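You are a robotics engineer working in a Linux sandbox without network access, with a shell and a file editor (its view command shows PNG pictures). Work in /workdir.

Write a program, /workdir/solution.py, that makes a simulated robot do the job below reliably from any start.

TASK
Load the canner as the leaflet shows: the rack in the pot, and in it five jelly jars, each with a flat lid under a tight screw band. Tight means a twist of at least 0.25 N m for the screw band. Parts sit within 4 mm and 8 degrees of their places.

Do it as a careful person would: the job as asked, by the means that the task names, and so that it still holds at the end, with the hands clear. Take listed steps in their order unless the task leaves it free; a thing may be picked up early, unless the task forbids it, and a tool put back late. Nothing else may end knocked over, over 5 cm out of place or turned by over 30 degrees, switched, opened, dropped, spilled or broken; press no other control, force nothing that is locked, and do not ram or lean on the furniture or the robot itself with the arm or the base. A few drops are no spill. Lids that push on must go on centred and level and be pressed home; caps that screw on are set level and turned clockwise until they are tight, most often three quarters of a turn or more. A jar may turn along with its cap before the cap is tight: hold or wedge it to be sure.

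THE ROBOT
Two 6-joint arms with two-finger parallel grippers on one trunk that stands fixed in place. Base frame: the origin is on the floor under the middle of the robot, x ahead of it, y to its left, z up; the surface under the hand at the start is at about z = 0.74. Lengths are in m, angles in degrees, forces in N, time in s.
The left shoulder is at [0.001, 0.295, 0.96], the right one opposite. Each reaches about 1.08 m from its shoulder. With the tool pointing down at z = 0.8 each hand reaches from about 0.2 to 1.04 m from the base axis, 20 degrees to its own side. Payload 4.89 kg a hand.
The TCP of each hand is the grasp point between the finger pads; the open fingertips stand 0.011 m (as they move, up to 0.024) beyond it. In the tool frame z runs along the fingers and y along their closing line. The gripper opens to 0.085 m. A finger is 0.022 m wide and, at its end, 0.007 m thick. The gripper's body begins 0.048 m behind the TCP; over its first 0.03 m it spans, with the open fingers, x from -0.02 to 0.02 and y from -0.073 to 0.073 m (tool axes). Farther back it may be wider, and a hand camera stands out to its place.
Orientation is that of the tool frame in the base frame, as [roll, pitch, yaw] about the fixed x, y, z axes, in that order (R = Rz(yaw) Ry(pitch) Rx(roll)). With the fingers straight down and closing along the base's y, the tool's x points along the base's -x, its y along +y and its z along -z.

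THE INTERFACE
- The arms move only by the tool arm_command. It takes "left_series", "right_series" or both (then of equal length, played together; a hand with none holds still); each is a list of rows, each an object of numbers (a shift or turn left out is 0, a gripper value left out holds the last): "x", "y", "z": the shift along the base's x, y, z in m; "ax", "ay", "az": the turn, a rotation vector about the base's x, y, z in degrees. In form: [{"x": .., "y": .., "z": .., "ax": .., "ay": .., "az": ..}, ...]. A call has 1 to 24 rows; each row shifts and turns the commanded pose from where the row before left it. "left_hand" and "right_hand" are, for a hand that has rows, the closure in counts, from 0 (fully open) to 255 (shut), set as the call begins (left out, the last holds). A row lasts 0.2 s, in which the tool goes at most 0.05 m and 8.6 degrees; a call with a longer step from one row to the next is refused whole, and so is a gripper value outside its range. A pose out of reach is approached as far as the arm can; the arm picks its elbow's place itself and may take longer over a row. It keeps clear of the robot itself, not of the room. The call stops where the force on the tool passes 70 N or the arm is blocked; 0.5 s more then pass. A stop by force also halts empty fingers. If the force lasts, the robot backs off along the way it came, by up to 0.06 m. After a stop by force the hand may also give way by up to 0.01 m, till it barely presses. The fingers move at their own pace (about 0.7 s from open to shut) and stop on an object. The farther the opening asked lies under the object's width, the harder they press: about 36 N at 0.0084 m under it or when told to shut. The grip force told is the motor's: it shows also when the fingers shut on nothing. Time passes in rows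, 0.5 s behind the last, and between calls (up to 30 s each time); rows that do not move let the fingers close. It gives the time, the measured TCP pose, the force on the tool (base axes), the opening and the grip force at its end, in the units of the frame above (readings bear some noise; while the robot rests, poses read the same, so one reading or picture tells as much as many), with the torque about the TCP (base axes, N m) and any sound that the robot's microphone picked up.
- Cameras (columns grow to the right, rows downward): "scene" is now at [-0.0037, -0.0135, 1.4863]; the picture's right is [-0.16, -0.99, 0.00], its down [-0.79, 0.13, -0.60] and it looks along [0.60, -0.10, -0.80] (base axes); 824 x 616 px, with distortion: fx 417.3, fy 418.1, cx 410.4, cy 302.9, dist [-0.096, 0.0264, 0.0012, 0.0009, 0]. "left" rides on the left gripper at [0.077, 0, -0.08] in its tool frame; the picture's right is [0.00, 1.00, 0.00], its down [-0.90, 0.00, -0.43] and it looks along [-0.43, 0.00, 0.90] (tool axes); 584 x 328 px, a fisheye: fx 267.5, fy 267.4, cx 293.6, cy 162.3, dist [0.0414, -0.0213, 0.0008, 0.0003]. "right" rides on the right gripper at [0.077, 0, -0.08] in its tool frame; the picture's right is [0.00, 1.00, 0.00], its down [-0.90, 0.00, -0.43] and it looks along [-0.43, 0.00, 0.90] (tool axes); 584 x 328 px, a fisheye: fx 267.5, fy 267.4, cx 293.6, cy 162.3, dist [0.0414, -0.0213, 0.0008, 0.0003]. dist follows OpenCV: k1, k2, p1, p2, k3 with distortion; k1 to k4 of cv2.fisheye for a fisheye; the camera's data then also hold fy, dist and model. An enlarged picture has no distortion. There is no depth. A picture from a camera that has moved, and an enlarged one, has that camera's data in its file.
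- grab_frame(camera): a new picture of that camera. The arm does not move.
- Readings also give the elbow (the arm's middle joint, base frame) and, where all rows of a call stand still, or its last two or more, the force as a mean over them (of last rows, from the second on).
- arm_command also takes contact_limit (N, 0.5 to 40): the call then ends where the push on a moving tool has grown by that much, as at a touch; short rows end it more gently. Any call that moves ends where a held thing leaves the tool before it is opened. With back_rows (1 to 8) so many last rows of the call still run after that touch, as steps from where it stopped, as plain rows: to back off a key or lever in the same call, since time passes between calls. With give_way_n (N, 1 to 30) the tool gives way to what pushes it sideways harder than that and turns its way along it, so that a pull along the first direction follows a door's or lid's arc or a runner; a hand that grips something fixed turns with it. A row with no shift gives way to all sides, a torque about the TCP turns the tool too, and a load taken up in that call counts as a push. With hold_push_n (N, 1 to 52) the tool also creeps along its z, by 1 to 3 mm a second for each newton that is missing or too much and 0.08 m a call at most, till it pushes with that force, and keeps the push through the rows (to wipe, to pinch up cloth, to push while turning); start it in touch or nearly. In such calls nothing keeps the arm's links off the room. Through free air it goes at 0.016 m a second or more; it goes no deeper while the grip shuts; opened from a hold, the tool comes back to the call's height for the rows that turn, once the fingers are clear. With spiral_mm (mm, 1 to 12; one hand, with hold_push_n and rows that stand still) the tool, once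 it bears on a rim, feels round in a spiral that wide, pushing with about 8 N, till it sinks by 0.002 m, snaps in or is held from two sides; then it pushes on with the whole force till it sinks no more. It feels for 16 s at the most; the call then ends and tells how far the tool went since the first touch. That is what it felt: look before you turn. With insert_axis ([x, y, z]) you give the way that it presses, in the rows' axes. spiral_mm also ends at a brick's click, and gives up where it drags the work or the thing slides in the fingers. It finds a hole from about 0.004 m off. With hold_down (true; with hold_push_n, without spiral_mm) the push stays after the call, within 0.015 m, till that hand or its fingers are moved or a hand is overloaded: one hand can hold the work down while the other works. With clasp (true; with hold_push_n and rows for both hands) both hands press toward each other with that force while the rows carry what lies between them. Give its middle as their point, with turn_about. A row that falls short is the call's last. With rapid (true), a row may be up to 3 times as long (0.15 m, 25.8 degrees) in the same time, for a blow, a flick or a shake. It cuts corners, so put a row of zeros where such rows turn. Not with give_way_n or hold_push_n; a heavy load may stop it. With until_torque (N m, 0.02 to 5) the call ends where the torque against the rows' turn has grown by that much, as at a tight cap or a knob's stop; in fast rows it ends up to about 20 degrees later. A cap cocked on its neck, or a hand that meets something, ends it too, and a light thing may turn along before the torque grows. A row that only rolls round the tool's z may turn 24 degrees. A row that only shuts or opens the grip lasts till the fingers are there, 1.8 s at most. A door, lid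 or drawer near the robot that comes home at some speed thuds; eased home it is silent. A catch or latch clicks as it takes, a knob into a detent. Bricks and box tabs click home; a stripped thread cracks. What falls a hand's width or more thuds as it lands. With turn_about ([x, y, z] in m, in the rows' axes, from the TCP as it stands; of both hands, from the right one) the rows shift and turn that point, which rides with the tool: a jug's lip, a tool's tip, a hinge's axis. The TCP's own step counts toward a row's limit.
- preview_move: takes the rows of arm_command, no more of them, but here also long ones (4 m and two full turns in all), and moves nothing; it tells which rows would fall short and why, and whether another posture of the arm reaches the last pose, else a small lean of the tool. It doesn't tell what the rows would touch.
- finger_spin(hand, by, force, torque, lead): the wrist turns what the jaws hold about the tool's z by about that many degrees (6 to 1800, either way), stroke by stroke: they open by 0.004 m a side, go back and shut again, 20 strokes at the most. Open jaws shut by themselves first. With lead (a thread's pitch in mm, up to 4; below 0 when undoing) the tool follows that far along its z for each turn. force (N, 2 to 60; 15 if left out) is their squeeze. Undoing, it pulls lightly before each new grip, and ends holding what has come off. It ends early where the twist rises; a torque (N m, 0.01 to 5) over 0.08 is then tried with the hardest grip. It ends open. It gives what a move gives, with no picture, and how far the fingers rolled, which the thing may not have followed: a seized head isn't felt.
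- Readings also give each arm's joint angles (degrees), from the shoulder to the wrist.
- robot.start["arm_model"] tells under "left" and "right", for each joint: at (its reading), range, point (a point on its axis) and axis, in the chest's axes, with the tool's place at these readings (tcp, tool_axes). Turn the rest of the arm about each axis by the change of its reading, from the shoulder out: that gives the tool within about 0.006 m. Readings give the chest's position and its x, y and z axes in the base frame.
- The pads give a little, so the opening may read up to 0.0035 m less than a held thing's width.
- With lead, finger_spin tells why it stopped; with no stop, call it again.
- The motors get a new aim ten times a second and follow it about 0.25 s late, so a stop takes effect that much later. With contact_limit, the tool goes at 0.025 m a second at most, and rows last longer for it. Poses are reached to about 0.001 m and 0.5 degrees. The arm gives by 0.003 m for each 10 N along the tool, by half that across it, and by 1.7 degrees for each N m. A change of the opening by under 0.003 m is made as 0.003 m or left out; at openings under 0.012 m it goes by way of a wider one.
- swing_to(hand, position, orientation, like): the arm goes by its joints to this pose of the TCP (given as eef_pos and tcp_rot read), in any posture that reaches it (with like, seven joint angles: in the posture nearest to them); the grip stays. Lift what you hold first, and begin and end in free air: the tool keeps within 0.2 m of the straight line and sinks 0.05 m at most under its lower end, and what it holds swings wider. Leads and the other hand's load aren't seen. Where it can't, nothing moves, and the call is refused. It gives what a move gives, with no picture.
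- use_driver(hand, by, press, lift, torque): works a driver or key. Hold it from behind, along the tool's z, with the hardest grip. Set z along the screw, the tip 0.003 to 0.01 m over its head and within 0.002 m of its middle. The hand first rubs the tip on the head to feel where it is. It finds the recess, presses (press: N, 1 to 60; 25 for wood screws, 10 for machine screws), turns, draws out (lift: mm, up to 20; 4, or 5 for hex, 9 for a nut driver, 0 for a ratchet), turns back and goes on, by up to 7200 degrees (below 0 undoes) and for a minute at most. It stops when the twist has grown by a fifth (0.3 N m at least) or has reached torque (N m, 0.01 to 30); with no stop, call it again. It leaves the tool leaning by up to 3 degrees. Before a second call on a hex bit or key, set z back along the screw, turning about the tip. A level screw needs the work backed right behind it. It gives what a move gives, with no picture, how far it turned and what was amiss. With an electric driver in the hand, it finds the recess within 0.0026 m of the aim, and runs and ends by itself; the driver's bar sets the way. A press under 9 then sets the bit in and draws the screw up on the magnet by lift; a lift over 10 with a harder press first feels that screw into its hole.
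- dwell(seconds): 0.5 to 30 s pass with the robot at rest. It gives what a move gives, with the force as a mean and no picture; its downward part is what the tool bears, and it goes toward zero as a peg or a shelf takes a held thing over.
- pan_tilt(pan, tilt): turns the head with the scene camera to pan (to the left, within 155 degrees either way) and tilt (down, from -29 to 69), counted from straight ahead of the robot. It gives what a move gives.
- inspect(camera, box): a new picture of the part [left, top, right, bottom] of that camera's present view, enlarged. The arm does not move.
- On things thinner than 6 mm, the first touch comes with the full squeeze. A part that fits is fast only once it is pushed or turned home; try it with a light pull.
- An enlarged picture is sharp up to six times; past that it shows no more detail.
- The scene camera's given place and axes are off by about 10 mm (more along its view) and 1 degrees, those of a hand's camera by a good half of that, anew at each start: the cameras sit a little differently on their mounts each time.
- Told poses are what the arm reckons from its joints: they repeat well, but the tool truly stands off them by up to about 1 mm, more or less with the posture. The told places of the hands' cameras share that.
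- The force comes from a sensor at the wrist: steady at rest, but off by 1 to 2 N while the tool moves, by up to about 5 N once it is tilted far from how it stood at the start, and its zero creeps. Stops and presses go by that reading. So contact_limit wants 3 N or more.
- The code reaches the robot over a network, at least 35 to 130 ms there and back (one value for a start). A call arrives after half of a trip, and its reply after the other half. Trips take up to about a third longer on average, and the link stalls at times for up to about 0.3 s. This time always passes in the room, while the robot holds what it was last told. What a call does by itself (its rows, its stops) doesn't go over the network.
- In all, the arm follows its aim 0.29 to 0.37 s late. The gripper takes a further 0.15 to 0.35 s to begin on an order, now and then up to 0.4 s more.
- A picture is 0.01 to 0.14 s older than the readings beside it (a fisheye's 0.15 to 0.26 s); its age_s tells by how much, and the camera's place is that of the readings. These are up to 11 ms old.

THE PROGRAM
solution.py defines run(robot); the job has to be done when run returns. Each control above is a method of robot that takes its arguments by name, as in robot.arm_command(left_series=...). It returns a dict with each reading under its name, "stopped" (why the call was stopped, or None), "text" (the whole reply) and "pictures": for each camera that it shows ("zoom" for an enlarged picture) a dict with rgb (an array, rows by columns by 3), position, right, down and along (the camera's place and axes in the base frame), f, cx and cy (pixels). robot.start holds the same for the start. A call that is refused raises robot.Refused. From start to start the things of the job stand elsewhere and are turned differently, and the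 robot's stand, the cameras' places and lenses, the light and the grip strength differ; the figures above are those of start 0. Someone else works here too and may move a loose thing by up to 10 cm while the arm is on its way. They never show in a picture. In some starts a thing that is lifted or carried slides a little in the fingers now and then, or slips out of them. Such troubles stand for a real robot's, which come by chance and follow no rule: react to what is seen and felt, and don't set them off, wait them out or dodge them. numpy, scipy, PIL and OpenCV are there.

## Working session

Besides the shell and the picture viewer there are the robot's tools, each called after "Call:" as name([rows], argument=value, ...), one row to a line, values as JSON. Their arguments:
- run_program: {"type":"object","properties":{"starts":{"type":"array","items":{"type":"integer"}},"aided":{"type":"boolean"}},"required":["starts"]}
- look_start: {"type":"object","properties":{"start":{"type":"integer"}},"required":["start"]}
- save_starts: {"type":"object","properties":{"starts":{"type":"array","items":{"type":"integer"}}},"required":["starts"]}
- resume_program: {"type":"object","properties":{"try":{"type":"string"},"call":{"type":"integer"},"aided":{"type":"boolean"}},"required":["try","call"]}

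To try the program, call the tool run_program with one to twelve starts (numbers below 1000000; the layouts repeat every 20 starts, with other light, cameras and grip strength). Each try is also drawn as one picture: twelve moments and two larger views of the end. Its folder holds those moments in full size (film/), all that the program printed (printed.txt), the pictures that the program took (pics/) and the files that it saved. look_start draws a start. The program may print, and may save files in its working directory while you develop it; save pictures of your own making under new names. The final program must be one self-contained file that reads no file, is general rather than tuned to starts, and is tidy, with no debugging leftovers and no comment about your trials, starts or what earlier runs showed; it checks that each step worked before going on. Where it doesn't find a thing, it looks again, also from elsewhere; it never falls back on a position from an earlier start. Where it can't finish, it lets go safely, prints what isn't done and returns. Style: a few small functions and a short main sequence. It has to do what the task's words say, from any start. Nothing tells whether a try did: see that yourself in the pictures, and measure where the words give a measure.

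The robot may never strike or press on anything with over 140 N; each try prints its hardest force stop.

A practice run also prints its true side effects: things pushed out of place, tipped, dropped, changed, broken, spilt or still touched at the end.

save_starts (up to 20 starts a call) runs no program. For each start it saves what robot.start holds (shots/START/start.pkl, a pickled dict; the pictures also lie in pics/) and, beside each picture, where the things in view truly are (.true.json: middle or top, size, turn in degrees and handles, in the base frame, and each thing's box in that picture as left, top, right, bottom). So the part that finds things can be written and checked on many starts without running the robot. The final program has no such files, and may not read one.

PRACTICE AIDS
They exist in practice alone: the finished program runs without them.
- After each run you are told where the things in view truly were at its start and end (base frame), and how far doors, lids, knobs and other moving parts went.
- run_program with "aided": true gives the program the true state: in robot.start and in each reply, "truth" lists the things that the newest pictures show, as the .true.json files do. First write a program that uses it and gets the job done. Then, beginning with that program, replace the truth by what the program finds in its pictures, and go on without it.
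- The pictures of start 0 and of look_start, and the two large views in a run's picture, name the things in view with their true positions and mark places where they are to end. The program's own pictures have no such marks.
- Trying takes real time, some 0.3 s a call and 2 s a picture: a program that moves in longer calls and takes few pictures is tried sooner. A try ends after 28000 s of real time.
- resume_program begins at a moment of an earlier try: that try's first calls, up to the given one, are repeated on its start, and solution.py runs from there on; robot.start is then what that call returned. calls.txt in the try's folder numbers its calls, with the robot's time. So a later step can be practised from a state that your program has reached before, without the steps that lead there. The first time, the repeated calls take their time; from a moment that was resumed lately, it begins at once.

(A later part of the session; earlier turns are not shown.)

```bash
cd /workdir; cat runs/012*/log.txt | sed 's/, /,/g'
```

```text
 138.6 l cmd [0.561,-0.1632,0.8812] [-179.2,0.6,-165.5] F [0.3,0.0,-0.1] T [-0.01,0.05,0.01] w 0.0459 0.2  
     pot [0.617,-0.112,0.79] y-86.0 t0 | ack [0.619,-0.114,0.814] y-86.0 t0 | jar [0.56,-0.164,0.793] y-133.0 t0 | and [0.56,-0.164,0.828] y-135.0 t0 REL -96.0
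 140.1 l level [0.5609,-0.1634,0.881] [-179.9,0.2,-165.5] F [0.6,-0.1,0.3] T [0.03,0.08,0.01] w 0.0459 0.0  
 142.8 l go [0.5603,-0.1643,0.8659] [179.9,-0.1,-89.9] F [0.1,-0.2,1.2] T [0.04,0.01,0.02] w 0.0459 0.1  
 144.9 l touch [0.5604,-0.1642,0.8575] [179.9,0.0,-90.0] F [-0.1,-0.2,1.7] T [0.01,-0.04,0.02] w 0.0459 0.3 stopped in row 7 (left hand): the force on the tool changed by as much as was asked; the c 
 147.3 l press [0.5609,-0.165,0.8569] [-179.9,-0.6,-90.0] F [-0.93,0.89,20.68] T [0.13,-0.02,0.03] w 0.0453 3.7  
 149.5 l press [0.5612,-0.1653,0.8556] [-179.5,-0.6,-90.0] F [-2.34,2.01,33.87] T [0.09,0.02,-0.01] w 0.0495 10.2  
 151.2 l press [0.5616,-0.1655,0.8551] [-179.3,-0.7,-89.9] F [-2.73,3.77,44.1] T [0.16,0.15,0.02] w 0.0501 15.3  
 152.9 l press [0.5615,-0.1656,0.8549] [-179.1,-0.7,-89.9] F [-1.37,1.04,47.4] T [0.19,0.01,0.02] w 0.0507 17.8  
 154.6 l press [0.5617,-0.1657,0.8547] [-179.1,-0.7,-89.9] F [-1.57,1.59,49.35] T [0.17,0.08,0.03] w 0.0513 18.0  
 155.8 l turn [0.5614,-0.1656,0.8547] [-179.0,-0.5,-99.6] F [-3.6,0.9,49.3] T [0.08,0.02,0.26] w 0.0513 19.1  
     pot [0.617,-0.112,0.791] y-86.0 t0 | ack [0.619,-0.114,0.814] y-86.0 t0 | jar [0.561,-0.165,0.793] y-142.0 t0 | and [0.561,-0.165,0.828] y-144.0 t0 REL -96.0
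 157.6 l turn [0.5619,-0.166,0.8538] [-178.8,-0.6,-109.7] F [-2.0,1.8,48.9] T [0.11,-0.09,0.13] w 0.0531 19.6  
     pot [0.617,-0.112,0.79] y-86.0 t0 | ack [0.619,-0.114,0.814] y-86.0 t0 | jar [0.562,-0.165,0.793] y-152.0 t0 | and [0.562,-0.165,0.828] y-154.0 t0 REL -96.0
 159.4 l turn [0.5624,-0.1661,0.8536] [-178.5,-0.2,-119.6] F [0.1,0.4,44.6] T [0.1,-0.05,0.19] w 0.0525 19.0  
     pot [0.617,-0.112,0.79] y-86.0 t0 | ack [0.619,-0.114,0.814] y-86.0 t0 | jar [0.561,-0.164,0.793] y-162.0 t0 | and [0.561,-0.164,0.828] y-164.0 t0 REL -96.0
 162.1 l up [0.5597,-0.1637,0.8575] [-179.8,-0.4,-119.8] F [-1.2,-0.8,17.7] T [0.15,0.01,-0.03] w 0.0432 2.9  
 163.2 l up [0.5595,-0.1628,0.8636] [180.0,-0.4,-119.8] F [0.0,0.0,0.4] T [0.01,-0.01,0.01] w 0.0465 0.6 stopped in row 3 (left hand): the held thing left the tool; the commanded pose is now the  
     pot [0.617,-0.112,0.79] y-86.0 t0 | ack [0.619,-0.114,0.814] y-86.0 t0 | jar [0.56,-0.163,0.793] y-161.0 t0 | and [0.56,-0.163,0.828] y-164.0 t0 REL -97.0
 164.7 l level [0.5595,-0.1628,0.8636] [179.8,0.1,-119.8] F [0.5,0.1,0.3] T [-0.01,0.06,0.01] w 0.0465 0.0  
 166.0 l go [0.5601,-0.1628,0.866] [-179.7,-0.1,-140.0] F [-0.4,-0.4,0.0] T [0.06,-0.05,0.01] w 0.0465 0.0  
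 168.0 l touch [0.5604,-0.163,0.8576] [-179.8,-0.1,-139.9] F [0.0,0.0,1.6] T [0.03,0.02,0.02] w 0.0465 0.1 stopped in row 7 (left hand): the force on the tool changed by as much as was asked; the c 
 169.8 l press [0.5607,-0.1638,0.8576] [-179.8,0.1,-139.9] F [-2.12,1.86,20.77] T [0.2,0.25,0.03] w 0.0435 7.0  
 172.3 l press [0.5609,-0.1637,0.855] [-179.4,0.1,-139.8] F [-3.59,2.67,37.64] T [0.27,0.22,0.02] w 0.0537 15.0  
 174.0 l press [0.5611,-0.1643,0.8564] [-179.6,0.2,-139.8] F [-3.69,4.1,51.98] T [0.35,0.28,0.0] w 0.048 15.6  
 175.7 l press [0.5608,-0.164,0.8561] [-179.2,0.2,-139.8] F [-4.34,4.09,59.33] T [0.19,0.23,0.04] w 0.0489 18.9  
 177.4 l press [0.5608,-0.1641,0.8559] [-179.0,0.2,-139.8] F [-4.54,4.27,60.83] T [0.17,0.18,0.06] w 0.0495 20.2  
 179.2 l turn [0.5608,-0.1638,0.8557] [-178.7,0.4,-149.7] F [-5.2,4.8,61.7] T [0.03,0.12,0.25] w 0.0501 20.3  
     pot [0.617,-0.112,0.79] y-86.0 t0 | ack [0.62,-0.115,0.814] y-86.0 t0 | jar [0.562,-0.166,0.793] y-171.0 t0 | and [0.562,-0.166,0.828] y-173.0 t0 REL -96.0
 181.2 l turn [0.5613,-0.1638,0.8548] [-178.5,0.7,-159.7] F [-2.4,4.6,60.9] T [0.01,0.16,0.21] w 0.0528 24.9  
     pot [0.617,-0.112,0.79] y-86.0 t0 | ack [0.62,-0.115,0.814] y-86.0 t0 | jar [0.562,-0.166,0.793] y180.0 t0 | and [0.562,-0.166,0.828] y177.0 t0 REL -97.0
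 183.1 l turn [0.5617,-0.164,0.8553] [-178.1,0.6,-169.8] F [-2.9,1.7,57.8] T [-0.22,0.22,0.23] w 0.0507 20.3  
     pot [0.617,-0.112,0.791] y-86.0 t0 | ack [0.62,-0.115,0.814] y-86.0 t0 | jar [0.562,-0.167,0.793] y170.0 t0 | and [0.562,-0.167,0.828] y167.0 t0 REL -97.0
 185.3 l up [0.5607,-0.1631,0.8578] [-179.4,0.3,-169.9] F [-0.5,-1.5,2.3] T [0.16,0.02,0.02] w 0.0456 0.0 stopped in row 4 (left hand): the held thing left the tool; the commanded pose is now the  
 186.7 l up [0.5613,-0.163,0.8731] [-179.4,0.3,-169.9] F [0.4,-0.4,0.2] T [0.06,0.05,0.01] w 0.0456 0.1  
     pot [0.617,-0.112,0.79] y-86.0 t0 | ack [0.62,-0.115,0.814] y-86.0 t0 | jar [0.561,-0.166,0.793] y170.0 t0 | and [0.561,-0.166,0.828] y167.0 t0 REL -97.0
 188.1 l level [0.5614,-0.1632,0.8731] [179.9,0.0,-169.9] F [-0.1,-0.4,0.2] T [0.07,-0.01,0.01] w 0.0456 0.0  
 192.0 l go [0.561,-0.1665,0.8664] [179.9,0.1,-49.8] F [0.1,0.3,0.7] T [-0.03,0.01,0.03] w 0.0396 0.1  
 194.1 l touch [0.561,-0.1666,0.8584] [179.9,0.1,-50.0] F [0.4,-0.2,1.5] T [0.01,0.03,0.01] w 0.0396 0.4 stopped in row 7 (left hand): the force on the tool changed by as much as was asked; the c 
 195.8 l press [0.5618,-0.1671,0.8581] [179.9,-0.1,-50.0] F [-2.2,2.69,20.06] T [0.08,0.13,0.02] w 0.0405 4.2  
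 198.1 l press [0.5617,-0.1675,0.8578] [-179.8,-0.6,-50.0] F [-4.76,3.56,38.07] T [0.16,0.19,0.05] w 0.0408 7.5  
 201.1 l press [0.562,-0.1673,0.857] [-179.9,-0.7,-50.0] F [-4.27,2.15,49.98] T [0.11,0.26,0.03] w 0.0441 14.2  
 203.8 l press [0.5621,-0.1678,0.8534] [-179.6,-1.0,-49.8] F [-2.55,2.3,52.65] T [0.15,0.12,0.03] w 0.0555 26.0  
 205.5 l press [0.5617,-0.1677,0.8566] [-179.4,-1.2,-49.8] F [-5.16,4.28,65.04] T [0.34,0.14,0.03] w 0.0447 20.3  
 206.6 l turn [0.5622,-0.1668,0.8565] [-179.1,-0.9,-59.2] F [-4.7,5.0,67.1] T [0.43,0.01,0.4] w 0.0447 19.4  
     pot [0.617,-0.112,0.791] y-86.0 t0 | ack [0.621,-0.115,0.814] y-85.0 t0 | jar [0.563,-0.166,0.793] y160.0 t0 | and [0.563,-0.166,0.828] y157.0 t0 REL -97.0
 207.9 l turn [0.5619,-0.1671,0.8565] [-179.1,-0.9,-69.2] F [-5.3,3.9,65.7] T [0.38,0.12,0.46] w 0.0447 20.4  
     pot [0.617,-0.112,0.79] y-86.0 t0 | ack [0.621,-0.115,0.814] y-85.0 t0 | jar [0.563,-0.167,0.793] y150.0 t0 | and [0.563,-0.167,0.828] y147.0 t0 REL -97.0
 209.2 l turn [0.5615,-0.1668,0.8564] [-178.7,-0.7,-79.4] F [-7.3,4.8,65.5] T [0.39,0.11,0.43] w 0.0447 19.7  
     pot [0.617,-0.112,0.79] y-86.0 t0 | ack [0.621,-0.115,0.814] y-85.0 t0 | jar [0.563,-0.167,0.793] y140.0 t0 | and [0.563,-0.167,0.828] y137.0 t0 REL -97.0
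 211.8 l up [0.5615,-0.1665,0.8566] [-179.1,-0.7,-79.9] F [1.3,-2.1,28.1] T [0.1,-0.18,0.03] w 0.0456 8.9  
 213.1 l up [0.5599,-0.1656,0.8588] [-179.8,0.0,-79.9] F [1.2,-1.1,4.4] T [0.03,0.02,0.01] w 0.0363 0.1  
     pot [0.617,-0.112,0.79] y-86.0 t0 | ack [0.621,-0.115,0.814] y-85.0 t0 | jar [0.561,-0.165,0.793] y140.0 t0 | and [0.561,-0.165,0.828] y136.0 t0 REL -98.0
```

```bash
cd /workdir; ls; ls dev runs shots | head -80; cat dev/lib0.py; cat dev/h3.py; cat dev/cam0.py; nproc; free -g
```

```text
dev
pics
runs
shots
solution.py
start0
dev:
cam0.py
e1.py
e2.py
e3.py
g1.py
g2.py
g3.py
h3.py
lib0.py
mont.py

runs:
002_start0
003_start0
004_start0
004_start14
004_start3
005_start0
006_start0
007_start0
008_start0
009_start0
010_start0
011_start0
012_start0

shots:
0
1
10
11
12
13
14
15
16
17
18
19
2
3
4
5
6
7
8
9
import pickle,time,math
import numpy as np
from scipy.spatial.transform import Rotation as Rot
R0=np.diag([-1.,1,-1])
def tool_rot(psi,tilt=0):
    return Rot.from_euler('ZY',[psi,-tilt],degrees=True).as_matrix()@R0
LOG=[]
def P(*a):
    if not LOG: LOG.append(open('log.txt','w'))
    print(*a,file=LOG[0],flush=True)
class Arm:
    def __init__(s,robot,side):
        s.robot,s.side=robot,side
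        s.last=robot.start
        s.sync()
    def sync(s):
        side=s.side
        R=s.R; j=s.last[side+'_joint angles']
        az=-j[0] if side=='left' else j[0]
        guess=az+(j[6] if side=='left' else -j[6])
        psi=math.degrees(math.atan2(-R[0,1],R[1,1]))
        s.psi=guess+(psi-guess+180)%360-180
        s.tilt=0
    def g(s,k): return s.last.get(s.side+'_'+k)
    @property
    def p(s): return np.array(s.g('eef_pos'))
    @property
    def R(s): return Rot.from_euler('xyz',s.g('tcp_rot'),degrees=True).as_matrix()
    def cmd(s,rows,grip=None,tag='',**kw):
        a={s.side+'_series':rows}
        if grip is not None: a[s.side+'_hand']=int(grip)
        s.last=s.robot.arm_command(**a,**kw)
        s.log(tag or 'cmd')
        return s.last
    def log(s,tag):
        r=s.last
        std=('stopped','text','clock','pictures','truth','chest position','chest axes','head pan, tilt')
        ex={k:v for k,v in r.items() if k not in std and not k.startswith(('left_','right_','left joints','right joints'))}
        P('%6.1f'%r['clock'],s.side[0],tag,s.g('eef_pos'),s.g('tcp_rot'),'F',s.g('mean force') or s.g('force'),'T',s.g('wrist_torque'),'w',s.g('width'),s.g('gripper_force'),(r['stopped'] or '')[:90],str({k[:60]:v for k,v in ex.items() if not k.startswith('stopped')} or '')[:300])
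    def go(s,p=None,psi=None,tilt=None,step=0.048,grip=None,tag='go',rest=0,**kw):
        p=s.p if p is None else np.array(p,float)
        psi=s.psi if psi is None else psi
        tilt=s.tilt if tilt is None else tilt
        d=p-s.p
        n=max(1,math.ceil(np.linalg.norm(d)/step),math.ceil(math.hypot(psi-s.psi,tilt-s.tilt)/7.8))
        rows=[];Rp=s.R
        for i in range(1,n+1):
            Rn=tool_rot(s.psi+(psi-s.psi)*i/n,s.tilt+(tilt-s.tilt)*i/n)
            v=Rot.from_matrix(Rn@Rp.T).as_rotvec(degrees=True);Rp=Rn
            rows.append(dict(zip(('x','y','z','ax','ay','az'),map(float,[*(d/n),*v]))))
        s.psi,s.tilt=psi,tilt
        rows+=[{}]*rest
        for k in range(0,len(rows),24):
            s.cmd(rows[k:k+24],grip=grip,tag=tag,**kw)
        return s.last
    def grip(s,c): return s.cmd([{}],grip=c,tag='grip%d'%c)
def counts(w): return int(np.clip(round((0.0852-w)/0.000333),0,255))
SHOTS=[]
def shot(arm,tag,box=None,cam=None):
    r=arm.robot.grab_frame(camera=cam or arm.side) if box is None else arm.robot.inspect(camera=cam or arm.side,box=box)
    pic=list(r['pictures'].values())[0]
    SHOTS.append(dict(tag=tag,side=arm.side,cam=cam or arm.side,p=arm.p,R=arm.R,w=arm.g('width'),pic=pic,truth=r.get('truth')))
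    pickle.dump(SHOTS[-1],open('shot_%03d_%s.pkl'%(len(SHOTS),tag),'wb'))
    return r
def things(r,name): return [t for t in r['truth'] if t['name']==name]
def show(r,near=None,rad=0.15):
    for t in r['truth']:
        if near is None or np.hypot(*(np.array(t['centre'][:2])-near[:2]))<rad:
            P('     ',t['name'],t['centre'],t['yaw'],t['tilt'],t['foot_top_z'],{k:v for k,v in t.items() if k not in('name','centre','yaw','tilt','foot_top_z','size')} or '')

def at(a,p,psi=None,tilt=None,n=2,**kw):
    P('   aim',np.round(p,4))
    a.go(p,psi,tilt,rest=1,**kw)
    for i in range(n):
        if np.linalg.norm(a.p-p)<0.0003: break
        a.go(p,tag='fix',rest=1)
def up(p,z): return np.array([p[0],p[1],z])
def near(r,name,p):
    return min(things(r,name),key=lambda t:np.linalg.norm(np.array(t['centre'][:len(p)])-p))
def state(L,c):
    r=L.robot.grab_frame(camera='scene'); 
    T={t['name'][-3:]:t for t in r['truth'] if np.hypot(*(np.array(t['centre'][:2])-c[:2]))<0.085}
    P('    ',' | '.join('%s %s y%s t%s'%(n,t['centre'],t['yaw'],t['tilt']) for n,t in T.items() if n!='lid'),'REL',(T['and']['yaw']-T['jar']['yaw']-94)%360-360)
    return T
def vec(v,k=('x','y','z')): return dict(zip(k,map(float,v)))
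def roll(L,d,n): return [vec(L.R[:,2]*d,('ax','ay','az'))]*n
def level(L,c,z,psi,grip=None):
    L.sync(); L.cmd([vec(Rot.from_matrix(tool_rot(L.psi)@L.R.T).as_rotvec(degrees=True)/3,('ax','ay','az'))]*3,tag='level'); L.go(up(c,z),psi,0,grip=grip)
import numpy as np,cv2,pickle,glob
from scipy.spatial.transform import Rotation as Rot
from scipy.optimize import least_squares
class Cam:
    def __init__(s,pic,d=np.zeros(6)):
        s.pic=pic;s.rgb=pic['rgb']
        A=np.column_stack([pic['right'],pic['down'],pic['along']])
        U,_,V=np.linalg.svd(A);A=U@V
        s.o=np.array(pic['position'])+A@d[:3];s.A=A@Rot.from_rotvec(d[3:]).as_matrix()
        s.K=np.array([[pic['f'],0,pic['cx']],[0,pic.get('fy',pic['f']),pic['cy']],[0,0,1]])
        s.model=pic.get('model');s.D=np.array(pic.get('dist',[0]*5),float)
    def project(s,P):
        q=(np.asarray(P)-s.o)@s.A
        x,y=q[...,0]/q[...,2],q[...,1]/q[...,2];r2=x*x+y*y;k=s.D
        if s.model=='fisheye':
            r=np.sqrt(r2)+1e-12;t=np.arctan(r);t2=t*t
            g=t*(1+t2*(k[0]+t2*(k[1]+t2*(k[2]+t2*k[3]))))/r;x,y=x*g,y*g
        elif s.model:
            g=1+r2*(k[0]+r2*(k[1]+r2*k[4]))
            x,y=x*g+2*k[2]*x*y+k[3]*(r2+2*x*x),y*g+k[2]*(r2+2*y*y)+2*k[3]*x*y
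        return np.stack([s.K[0,0]*x+s.K[0,2],s.K[1,1]*y+s.K[1,2]],-1)
    def rays(s,uv):
        uv=np.asarray(uv,float).reshape(-1,1,2)
        n=(cv2.fisheye.undistortPoints(uv,s.K,s.D) if s.model=='fisheye' else cv2.undistortPoints(uv,s.K,s.D)).reshape(-1,2)
        return np.c_[n,np.ones(len(n))]@s.A.T
    def plane(s,uv,z):
        r=s.rays(uv);return s.o+r*((z-s.o[2])/r[:,2])[:,None]
    def ortho(s,c,z,half,res):
        g=np.arange(-half,half+res/2,res);X,Y=np.meshgrid(c[0]+g,c[1]+g)
        uv=s.project(np.stack([X,Y,np.full_like(X,z)],-1)).astype('float32')
        return cv2.remap(s.rgb,uv[...,0],uv[...,1],cv2.INTER_LINEAR),g
def ld(run,pat): return [pickle.load(open(f,'rb')) for f in sorted(glob.glob(f'/workdir/runs/{run}/shot_*{pat}.pkl'))]
2
               total        used        free      shared  buff/cache   available
Mem:               3           0           3           0           0           3
Swap:              0           0           0
```

View /workdir/start0/pics/000_scene.png

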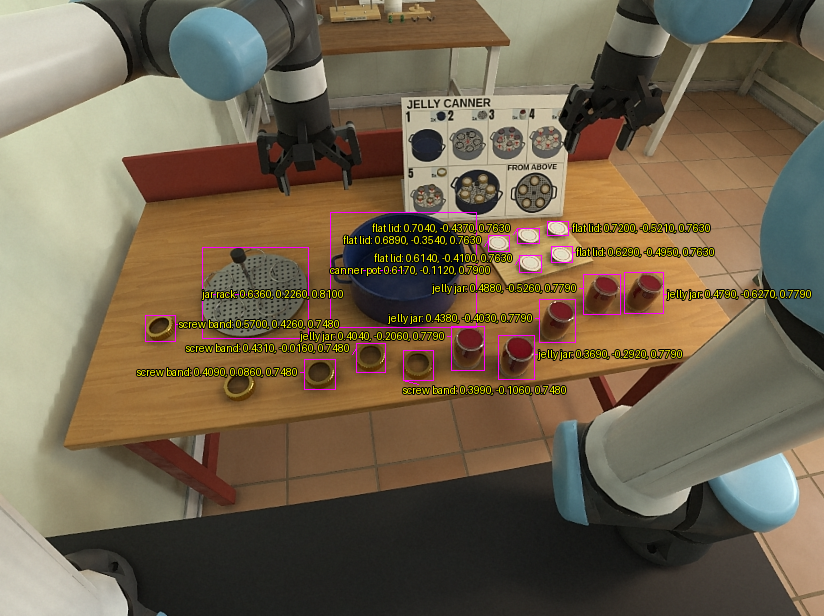

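```bash
cd /workdir; cat dev/mont.py; cat dev/e2.py; cat dev/e3.py; cat dev/g2.py; ls shots/0 shots/0/pics; cat shots/0/pics/000_scene.true.json | head -40; cd dev; python3 mont.py 3 660 ../shots/{1,2,3,4,5,6,7,8,9}/pics/000_scene.png
```

```text
import sys,glob,pickle,cv2,numpy as np
def load(f):
    if f.endswith('.pkl'): return pickle.load(open(f,'rb'))['pic']['rgb'][:,:,::-1].copy()
    return cv2.imread(f)
def mont(ims,cols,w,out='/tmp/m.jpg',names=None):
    h=max(int(round(i.shape[0]*w/i.shape[1])) for i in ims)
    T=[]
    for k,i in enumerate(ims):
        j=cv2.resize(i,(w,int(round(i.shape[0]*w/i.shape[1]))),interpolation=cv2.INTER_AREA)
        t=np.zeros((h,w,3),'uint8');t[:j.shape[0]]=j
        if names: cv2.putText(t,names[k],(3,14),0,0.45,(0,255,255),1)
        T.append(t)
    while len(T)%cols:T.append(T[0]*0)
    cv2.imwrite(out,np.vstack([np.hstack(T[i:i+cols]) for i in range(0,len(T),cols)]),[1,90])
if __name__=='__main__':
    fs=sys.argv[3:]
    mont([load(f) for f in fs],int(sys.argv[1]),int(sys.argv[2]),names=[f.split('/')[-1][:-4] for f in fs])
def run(robot):
    L,Rr=Arm(robot,'left'),Arm(robot,'right')
    st=robot.start
    rk=things(st,'jar rack')[0];pt=things(st,'canner pot')[0]
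    rack=np.array(rk['centre']);pot=np.array(pt['centre'])
    at(L,up(rack,0.93),0,grip=counts(0.06)); shot(L,'knob',[130,0,456,326])
    at(L,up(rack,0.877)); L.grip(255)
    L.go(up(rack,0.99),rest=3); r=shot(L,'rackheld',[130,0,456,326]); show(r,rack,0.05)
    turn=(pt['yaw']-rk['yaw']+36)%72-36
    at(L,up(pot,0.99),turn); r=shot(L,'rackover',[100,0,486,326]); show(r,pot,0.05)
    at(L,up(pot,0.90))
    L.go(up(pot,0.87),step=0.004,contact_limit=5,tag='touch',rest=0); r=shot(L,'rackin'); show(r,pot,0.05)
    L.grip(counts(0.06)); L.go(up(pot,1.0),rest=1); r=shot(L,'rackdone',[100,0,486,326]); show(r,pot,0.05)
    rk=things(r,'jar rack')[0]
    L.go([0.55,0.3,1.0])
    a=rk['yaw']+90+72*np.arange(5); a=(a+180)%360-180
    a=a[np.argmin(abs(a+144))]; seat=np.array(rk['centre'])+0.078*np.array([math.cos(math.radians(a)),math.sin(math.radians(a)),0])
    psi=(a+360)%360-180
    P('seat',seat,psi)
    jar=np.array(things(st,'jelly jar')[2]['centre'])
    at(Rr,up(jar,0.88),0); shot(Rr,'jarpre',[200,80,390,270])
    at(Rr,up(jar,0.803)); Rr.grip(counts(0.05)); Rr.go(up(jar,0.93),rest=3); r=shot(Rr,'jarheld',[190,130,390,328]); show(r,jar,0.03)
    at(Rr,up(seat,0.93),psi); r=shot(Rr,'jarover',[130,0,456,326]); show(r,seat,0.03)
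    at(Rr,up(seat,0.852)); Rr.go(up(seat,0.81),step=0.004,contact_limit=5,tag='touch'); r=shot(Rr,'jarin'); show(r,seat,0.09)
    Rr.grip(counts(0.068)); Rr.go(up(seat,0.91),rest=1); r=shot(Rr,'jardone',[200,80,390,270]); show(r,seat,0.09)
    jar=np.array(near(r,'jelly jar',seat[:2])['centre']);top=near(r,'jelly jar',seat[:2])['foot_top_z'][1]
    lid=np.array(things(st,'flat lid')[3]['centre'])
    at(Rr,up(lid,0.91),0); at(Rr,up(lid,0.82),grip=counts(0.062)); shot(Rr,'lidpre',[200,80,390,270])
    at(Rr,up(lid,0.763+0.017)); Rr.grip(counts(0.049)); Rr.go(up(lid,0.91),rest=1); r=shot(Rr,'lidheld',[190,130,390,328]); show(r,lid,0.03)
    at(Rr,up(jar,0.91),psi); r=shot(Rr,'lidover',[190,100,390,328]); show(r,jar,0.03)
    at(Rr,up(jar,top+0.025));Rr.go(up(jar,top+0.012),step=0.002,contact_limit=4,tag='touch'); r=shot(Rr,'lidin',[190,130,390,328]); show(r,jar,0.03)
    Rr.grip(counts(0.062)); Rr.go(up(jar,0.91),rest=1); r=shot(Rr,'liddone',[200,80,390,270]); show(r,jar,0.09)
    band=np.array(things(st,'screw band')[1]['centre'])
    Rr.go([0.5,-0.45,1.0],0)
    at(L,up(band,0.9),0);at(L,up(band,0.81),grip=counts(0.072)); shot(L,'bandpre',[200,80,390,270])
    at(L,up(band,0.763)); L.grip(counts(0.052)); L.go(up(band,0.91),rest=1); r=shot(L,'bandheld',[190,130,390,328]); show(r,band,0.03)
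    at(L,up(jar,0.91),psi+40); r=shot(L,'bandover',[190,100,390,328]); show(r,jar,0.03)
    at(L,up(jar,top+0.03));L.go(up(jar,top),step=0.002,contact_limit=5,tag='touch'); r=shot(L,'bandin',[190,130,390,328]); show(r,jar,0.03)
def F(L): return np.array(L.g('mean force') or L.g('force'))
def run(robot):
    L=Arm(robot,'left'); c=L.p
    L.cmd([{'z':0.02}],grip=counts(0.046))
    for w,f,psi in [(0.046,52,90),(0.046,64,40),(0.040,64,130)]:
        c=np.array(state(L,L.p)['and']['centre'])
        level(L,c,0.866,psi,grip=counts(w))
        L.cmd([{'z':-0.002}]*8,contact_limit=5,tag='touch')
        for k in range(5):
            f0=F(L)
            if abs(f0[2]-f)<2 and np.hypot(*f0[:2])<2: break
            L.cmd([vec(np.array([f0[0]*0.00015,f0[1]*0.00015,-min(f-f0[2],35)*0.0003])/3)]*3+[{}]*2,tag='press')
        for k in range(3):
            L.cmd([{'az':-5}]*2,tag='turn'); state(L,c)
        L.cmd([{'z':0.005}]*4,tag='up');L.cmd([{'z':0.005}]*3,tag='up')
    state(L,c)
from cam0 import *
from mont import mont
from scipy import ndimage as ndi
np.set_printoptions(precision=4,suppress=True,linewidth=150)
def dots(cam,c,z):
    res=0.0005
    im,g=cam.ortho(c,z,0.13,res)
    L=np.log(im[...,:2].astype('float32').mean(2)+8)
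    d=cv2.GaussianBlur(L,(0,0),7)-cv2.GaussianBlur(L,(0,0),2.5)
    m=(d==ndi.maximum_filter(d,13))&(d>0.18)
    iy,ix=np.nonzero(m);k=(iy>1)&(ix>1)&(iy<len(g)-2)&(ix<len(g)-2);iy,ix=iy[k],ix[k]
    dx=(d[iy,ix+1]-d[iy,ix-1])/(2*(2*d[iy,ix]-d[iy,ix+1]-d[iy,ix-1]));dy=(d[iy+1,ix]-d[iy-1,ix])/(2*(2*d[iy,ix]-d[iy+1,ix]-d[iy-1,ix]))
    P=np.c_[c[0]+g[ix]+dx*res,c[1]+g[iy]+dy*res,np.full(len(ix),z)]
    return P[np.hypot(*(P[:,:2]-c).T)<0.112]
if __name__=='__main__':
  for run,c,yaw in [('004_start0',(0.636,0.226),-86),('004_start3',(0.679,0.312),3),('004_start14',(0.733,0.272),-37)]:
    S=ld(run,'rackz');c=np.array(c);obs=[]
    a=np.radians(yaw);Rz=np.array([[np.cos(a),-np.sin(a)],[np.sin(a),np.cos(a)]])
    for s in S:
        cam=Cam(s['pic']);P=dots(cam,c,0.752);q=(P[:,:2]-c)@Rz
        best=max(((abs(np.exp(2j*np.pi*q/p).mean(0)).sum(),p) for p in np.arange(0.011,0.015,0.00002)))
        p=best[1];ph=np.angle(np.exp(2j*np.pi*q/p).mean(0))/2/np.pi*p
        # centre of the disc from its colour
        im,g=cam.ortho(c,0.752,0.14,0.001);f=im.astype(float);m=ndi.binary_opening(ndi.binary_fill_holes((f[...,0]-f[...,2])/(f.sum(2)+1)<0.12),iterations=25)
        cy,cx=ndi.center_of_mass(m);cc=(np.array([cx,cy])*0.001-0.14)@Rz
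        print(len(P),best,ph,cc,((cc-ph)/p))
        ph=ph+p*np.round((cc-ph)/p)
        idx=np.round((q-ph)/p);ok=np.abs((q-ph)/p-idx).max(1)<0.2
        obs.append((s['pic'],cam.project(P[ok]),idx[ok]))
    print('idx range',obs[0][2].min(0),obs[0][2].max(0))
    def res(x):
        a=x[8];R=np.array([[np.cos(a),-np.sin(a)],[np.sin(a),np.cos(a)]])
        return np.concatenate([(Cam(pic,x[:6]).project(np.c_[x[6:8]+idx*x[10]@R.T,np.full(len(idx),x[9])])-uv).ravel() for pic,uv,idx in obs]+[x[:3]*10,[(x[9]-0.752)*10000]])
    r=least_squares(res,np.r_[np.zeros(6),c,a,0.752,0.013],loss='soft_l1',f_scale=0.5,x_scale=0.01)
    x=r.x;print(run,x[:3],np.degrees(x[3:6]),x[6:8]-c,np.degrees(x[8]),x[9:],'rms',np.median(np.abs(r.fun)))
    k=0
    for pic,uv,idx in obs:
        e=r.fun[k:k+2*len(uv)].reshape(-1,2);k+=2*len(uv);print('   ',np.median(e,0),np.median(np.abs(e-np.median(e,0))))
    pickle.dump(x,open(f'/tmp/cal_{run}.pkl','wb'))
shots/0:
pics
start.pkl

shots/0/pics:
000_left.json
000_left.png
000_left.true.json
000_right.json
000_right.png
000_right.true.json
000_scene.json
000_scene.png
000_scene.true.json
{"time_s": 0.0, "things": [{"name": "canner pot", "centre": [0.617, -0.112, 0.79], "size": [0.304, 0.254, 0.101], "yaw": -86.0, "tilt": 0, "foot_top_z": [0.74, 0.841], "box": [330, 212, 476, 327]}, {"name": "jar rack", "centre": [0.636, 0.226, 0.81], "size": [0.236, 0.236, 0.14], "yaw": -86.0, "tilt": 0, "foot_top_z": [0.74, 0.88], "box": [202, 247, 308, 338]}, {"name": "jelly jar", "centre": [0.404, -0.206, 0.779], "size": [0.058, 0.058, 0.078], "yaw": -89.0, "tilt": 0, "foot_top_z": [0.74, 0.818], "box": [451, 326, 484, 370]}, {"name": "flat lid", "centre": [0.689, -0.354, 0.763], "size": [0.052, 0.052, 0.002], "yaw": -80.0, "tilt": 0, "foot_top_z": [0.762, 0.764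], "box": [488, 235, 509, 251]}, {"name": "jelly jar", "centre": [0.369, -0.292, 0.779], "size": [0.058, 0.058, 0.078], "yaw": 113.0, "tilt": 0, "foot_top_z": [0.74, 0.818], "box": [498, 335, 534, 379]}, {"name": "flat lid", "centre": [0.704, -0.437, 0.763], "size": [0.052, 0.052, 0.002], "yaw": -80.0, "tilt": 0, "foot_top_z": [0.762, 0.764], "box": [517, 228, 539, 243]}, {"name": "jelly jar", "centre": [0.438, -0.403, 0.779], "size": [0.058, 0.058, 0.078], "yaw": -143.0, "tilt": 0, "foot_top_z": [0.74, 0.818], "box": [539, 299, 575, 342]}, {"name": "flat lid", "centre": [0.72, -0.521, 0.763], "size": [0.052, 0.052, 0.002], "yaw": -80.0, "tilt": 0, "foot_top_z": [0.762, 0.764], "box": [547, 221, 568, 235]}, {"name": "jelly jar", "centre": [0.488, -0.526, 0.779], "size": [0.058, 0.058, 0.078], "yaw": 44.0, "tilt": 0, "foot_top_z": [0.74, 0.818], "box": [583, 274, 620, 314]}, {"name": "flat lid", "centre": [0.614, -0.41, 0.763], "size": [0.052, 0.052, 0.002], "yaw": -80.0, "tilt": 0, "foot_top_z": [0.762, 0.764], "box": [519, 255, 541, 272]}, {"name": "jelly jar", "centre": [0.479, -0.627, 0.779], "size": [0.058, 0.058, 0.078], "yaw": -16.0, "tilt": 0, "foot_top_z": [0.74, 0.818], "box": [624, 272, 663, 313]}, {"name": "flat lid", "centre": [0.629, -0.495, 0.763], "size": [0.052, 0.052, 0.002], "yaw": -80.0, "tilt": 0, "foot_top_z": [0.762, 0.764], "box": [551, 246, 572, 262]}, {"name": "screw band", "centre": [0.399, -0.106, 0.748], "size": [0.059, 0.059, 0.016], "yaw": -105.0, "tilt": 0, "foot_top_z": [0.74, 0.756], "box": [403, 350, 433, 380]}, {"name": "screw band", "centre": [0.431, -0.016, 0.748], "size": [0.059, 0.059, 0.016], "yaw": -91.0, "tilt": 0, "foot_top_z": [0.74, 0.756], "box": [356, 343, 385, 372]}, {"name": "screw band", "centre": [0.409, 0.086, 0.748], "size":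 [0.059, 0.059, 0.016], "yaw": 26.0, "tilt": 0, "foot_top_z": [0.74, 0.756], "box": [304, 359, 335, 389]}, {"name": "screw band", "centre": [0.57, 0.426, 0.748], "size": [0.059, 0.059, 0.016], "yaw": 94.0, "tilt": 0, "foot_top_z": [0.74, 0.756], "box": [145, 315, 175, 341]}]}
```

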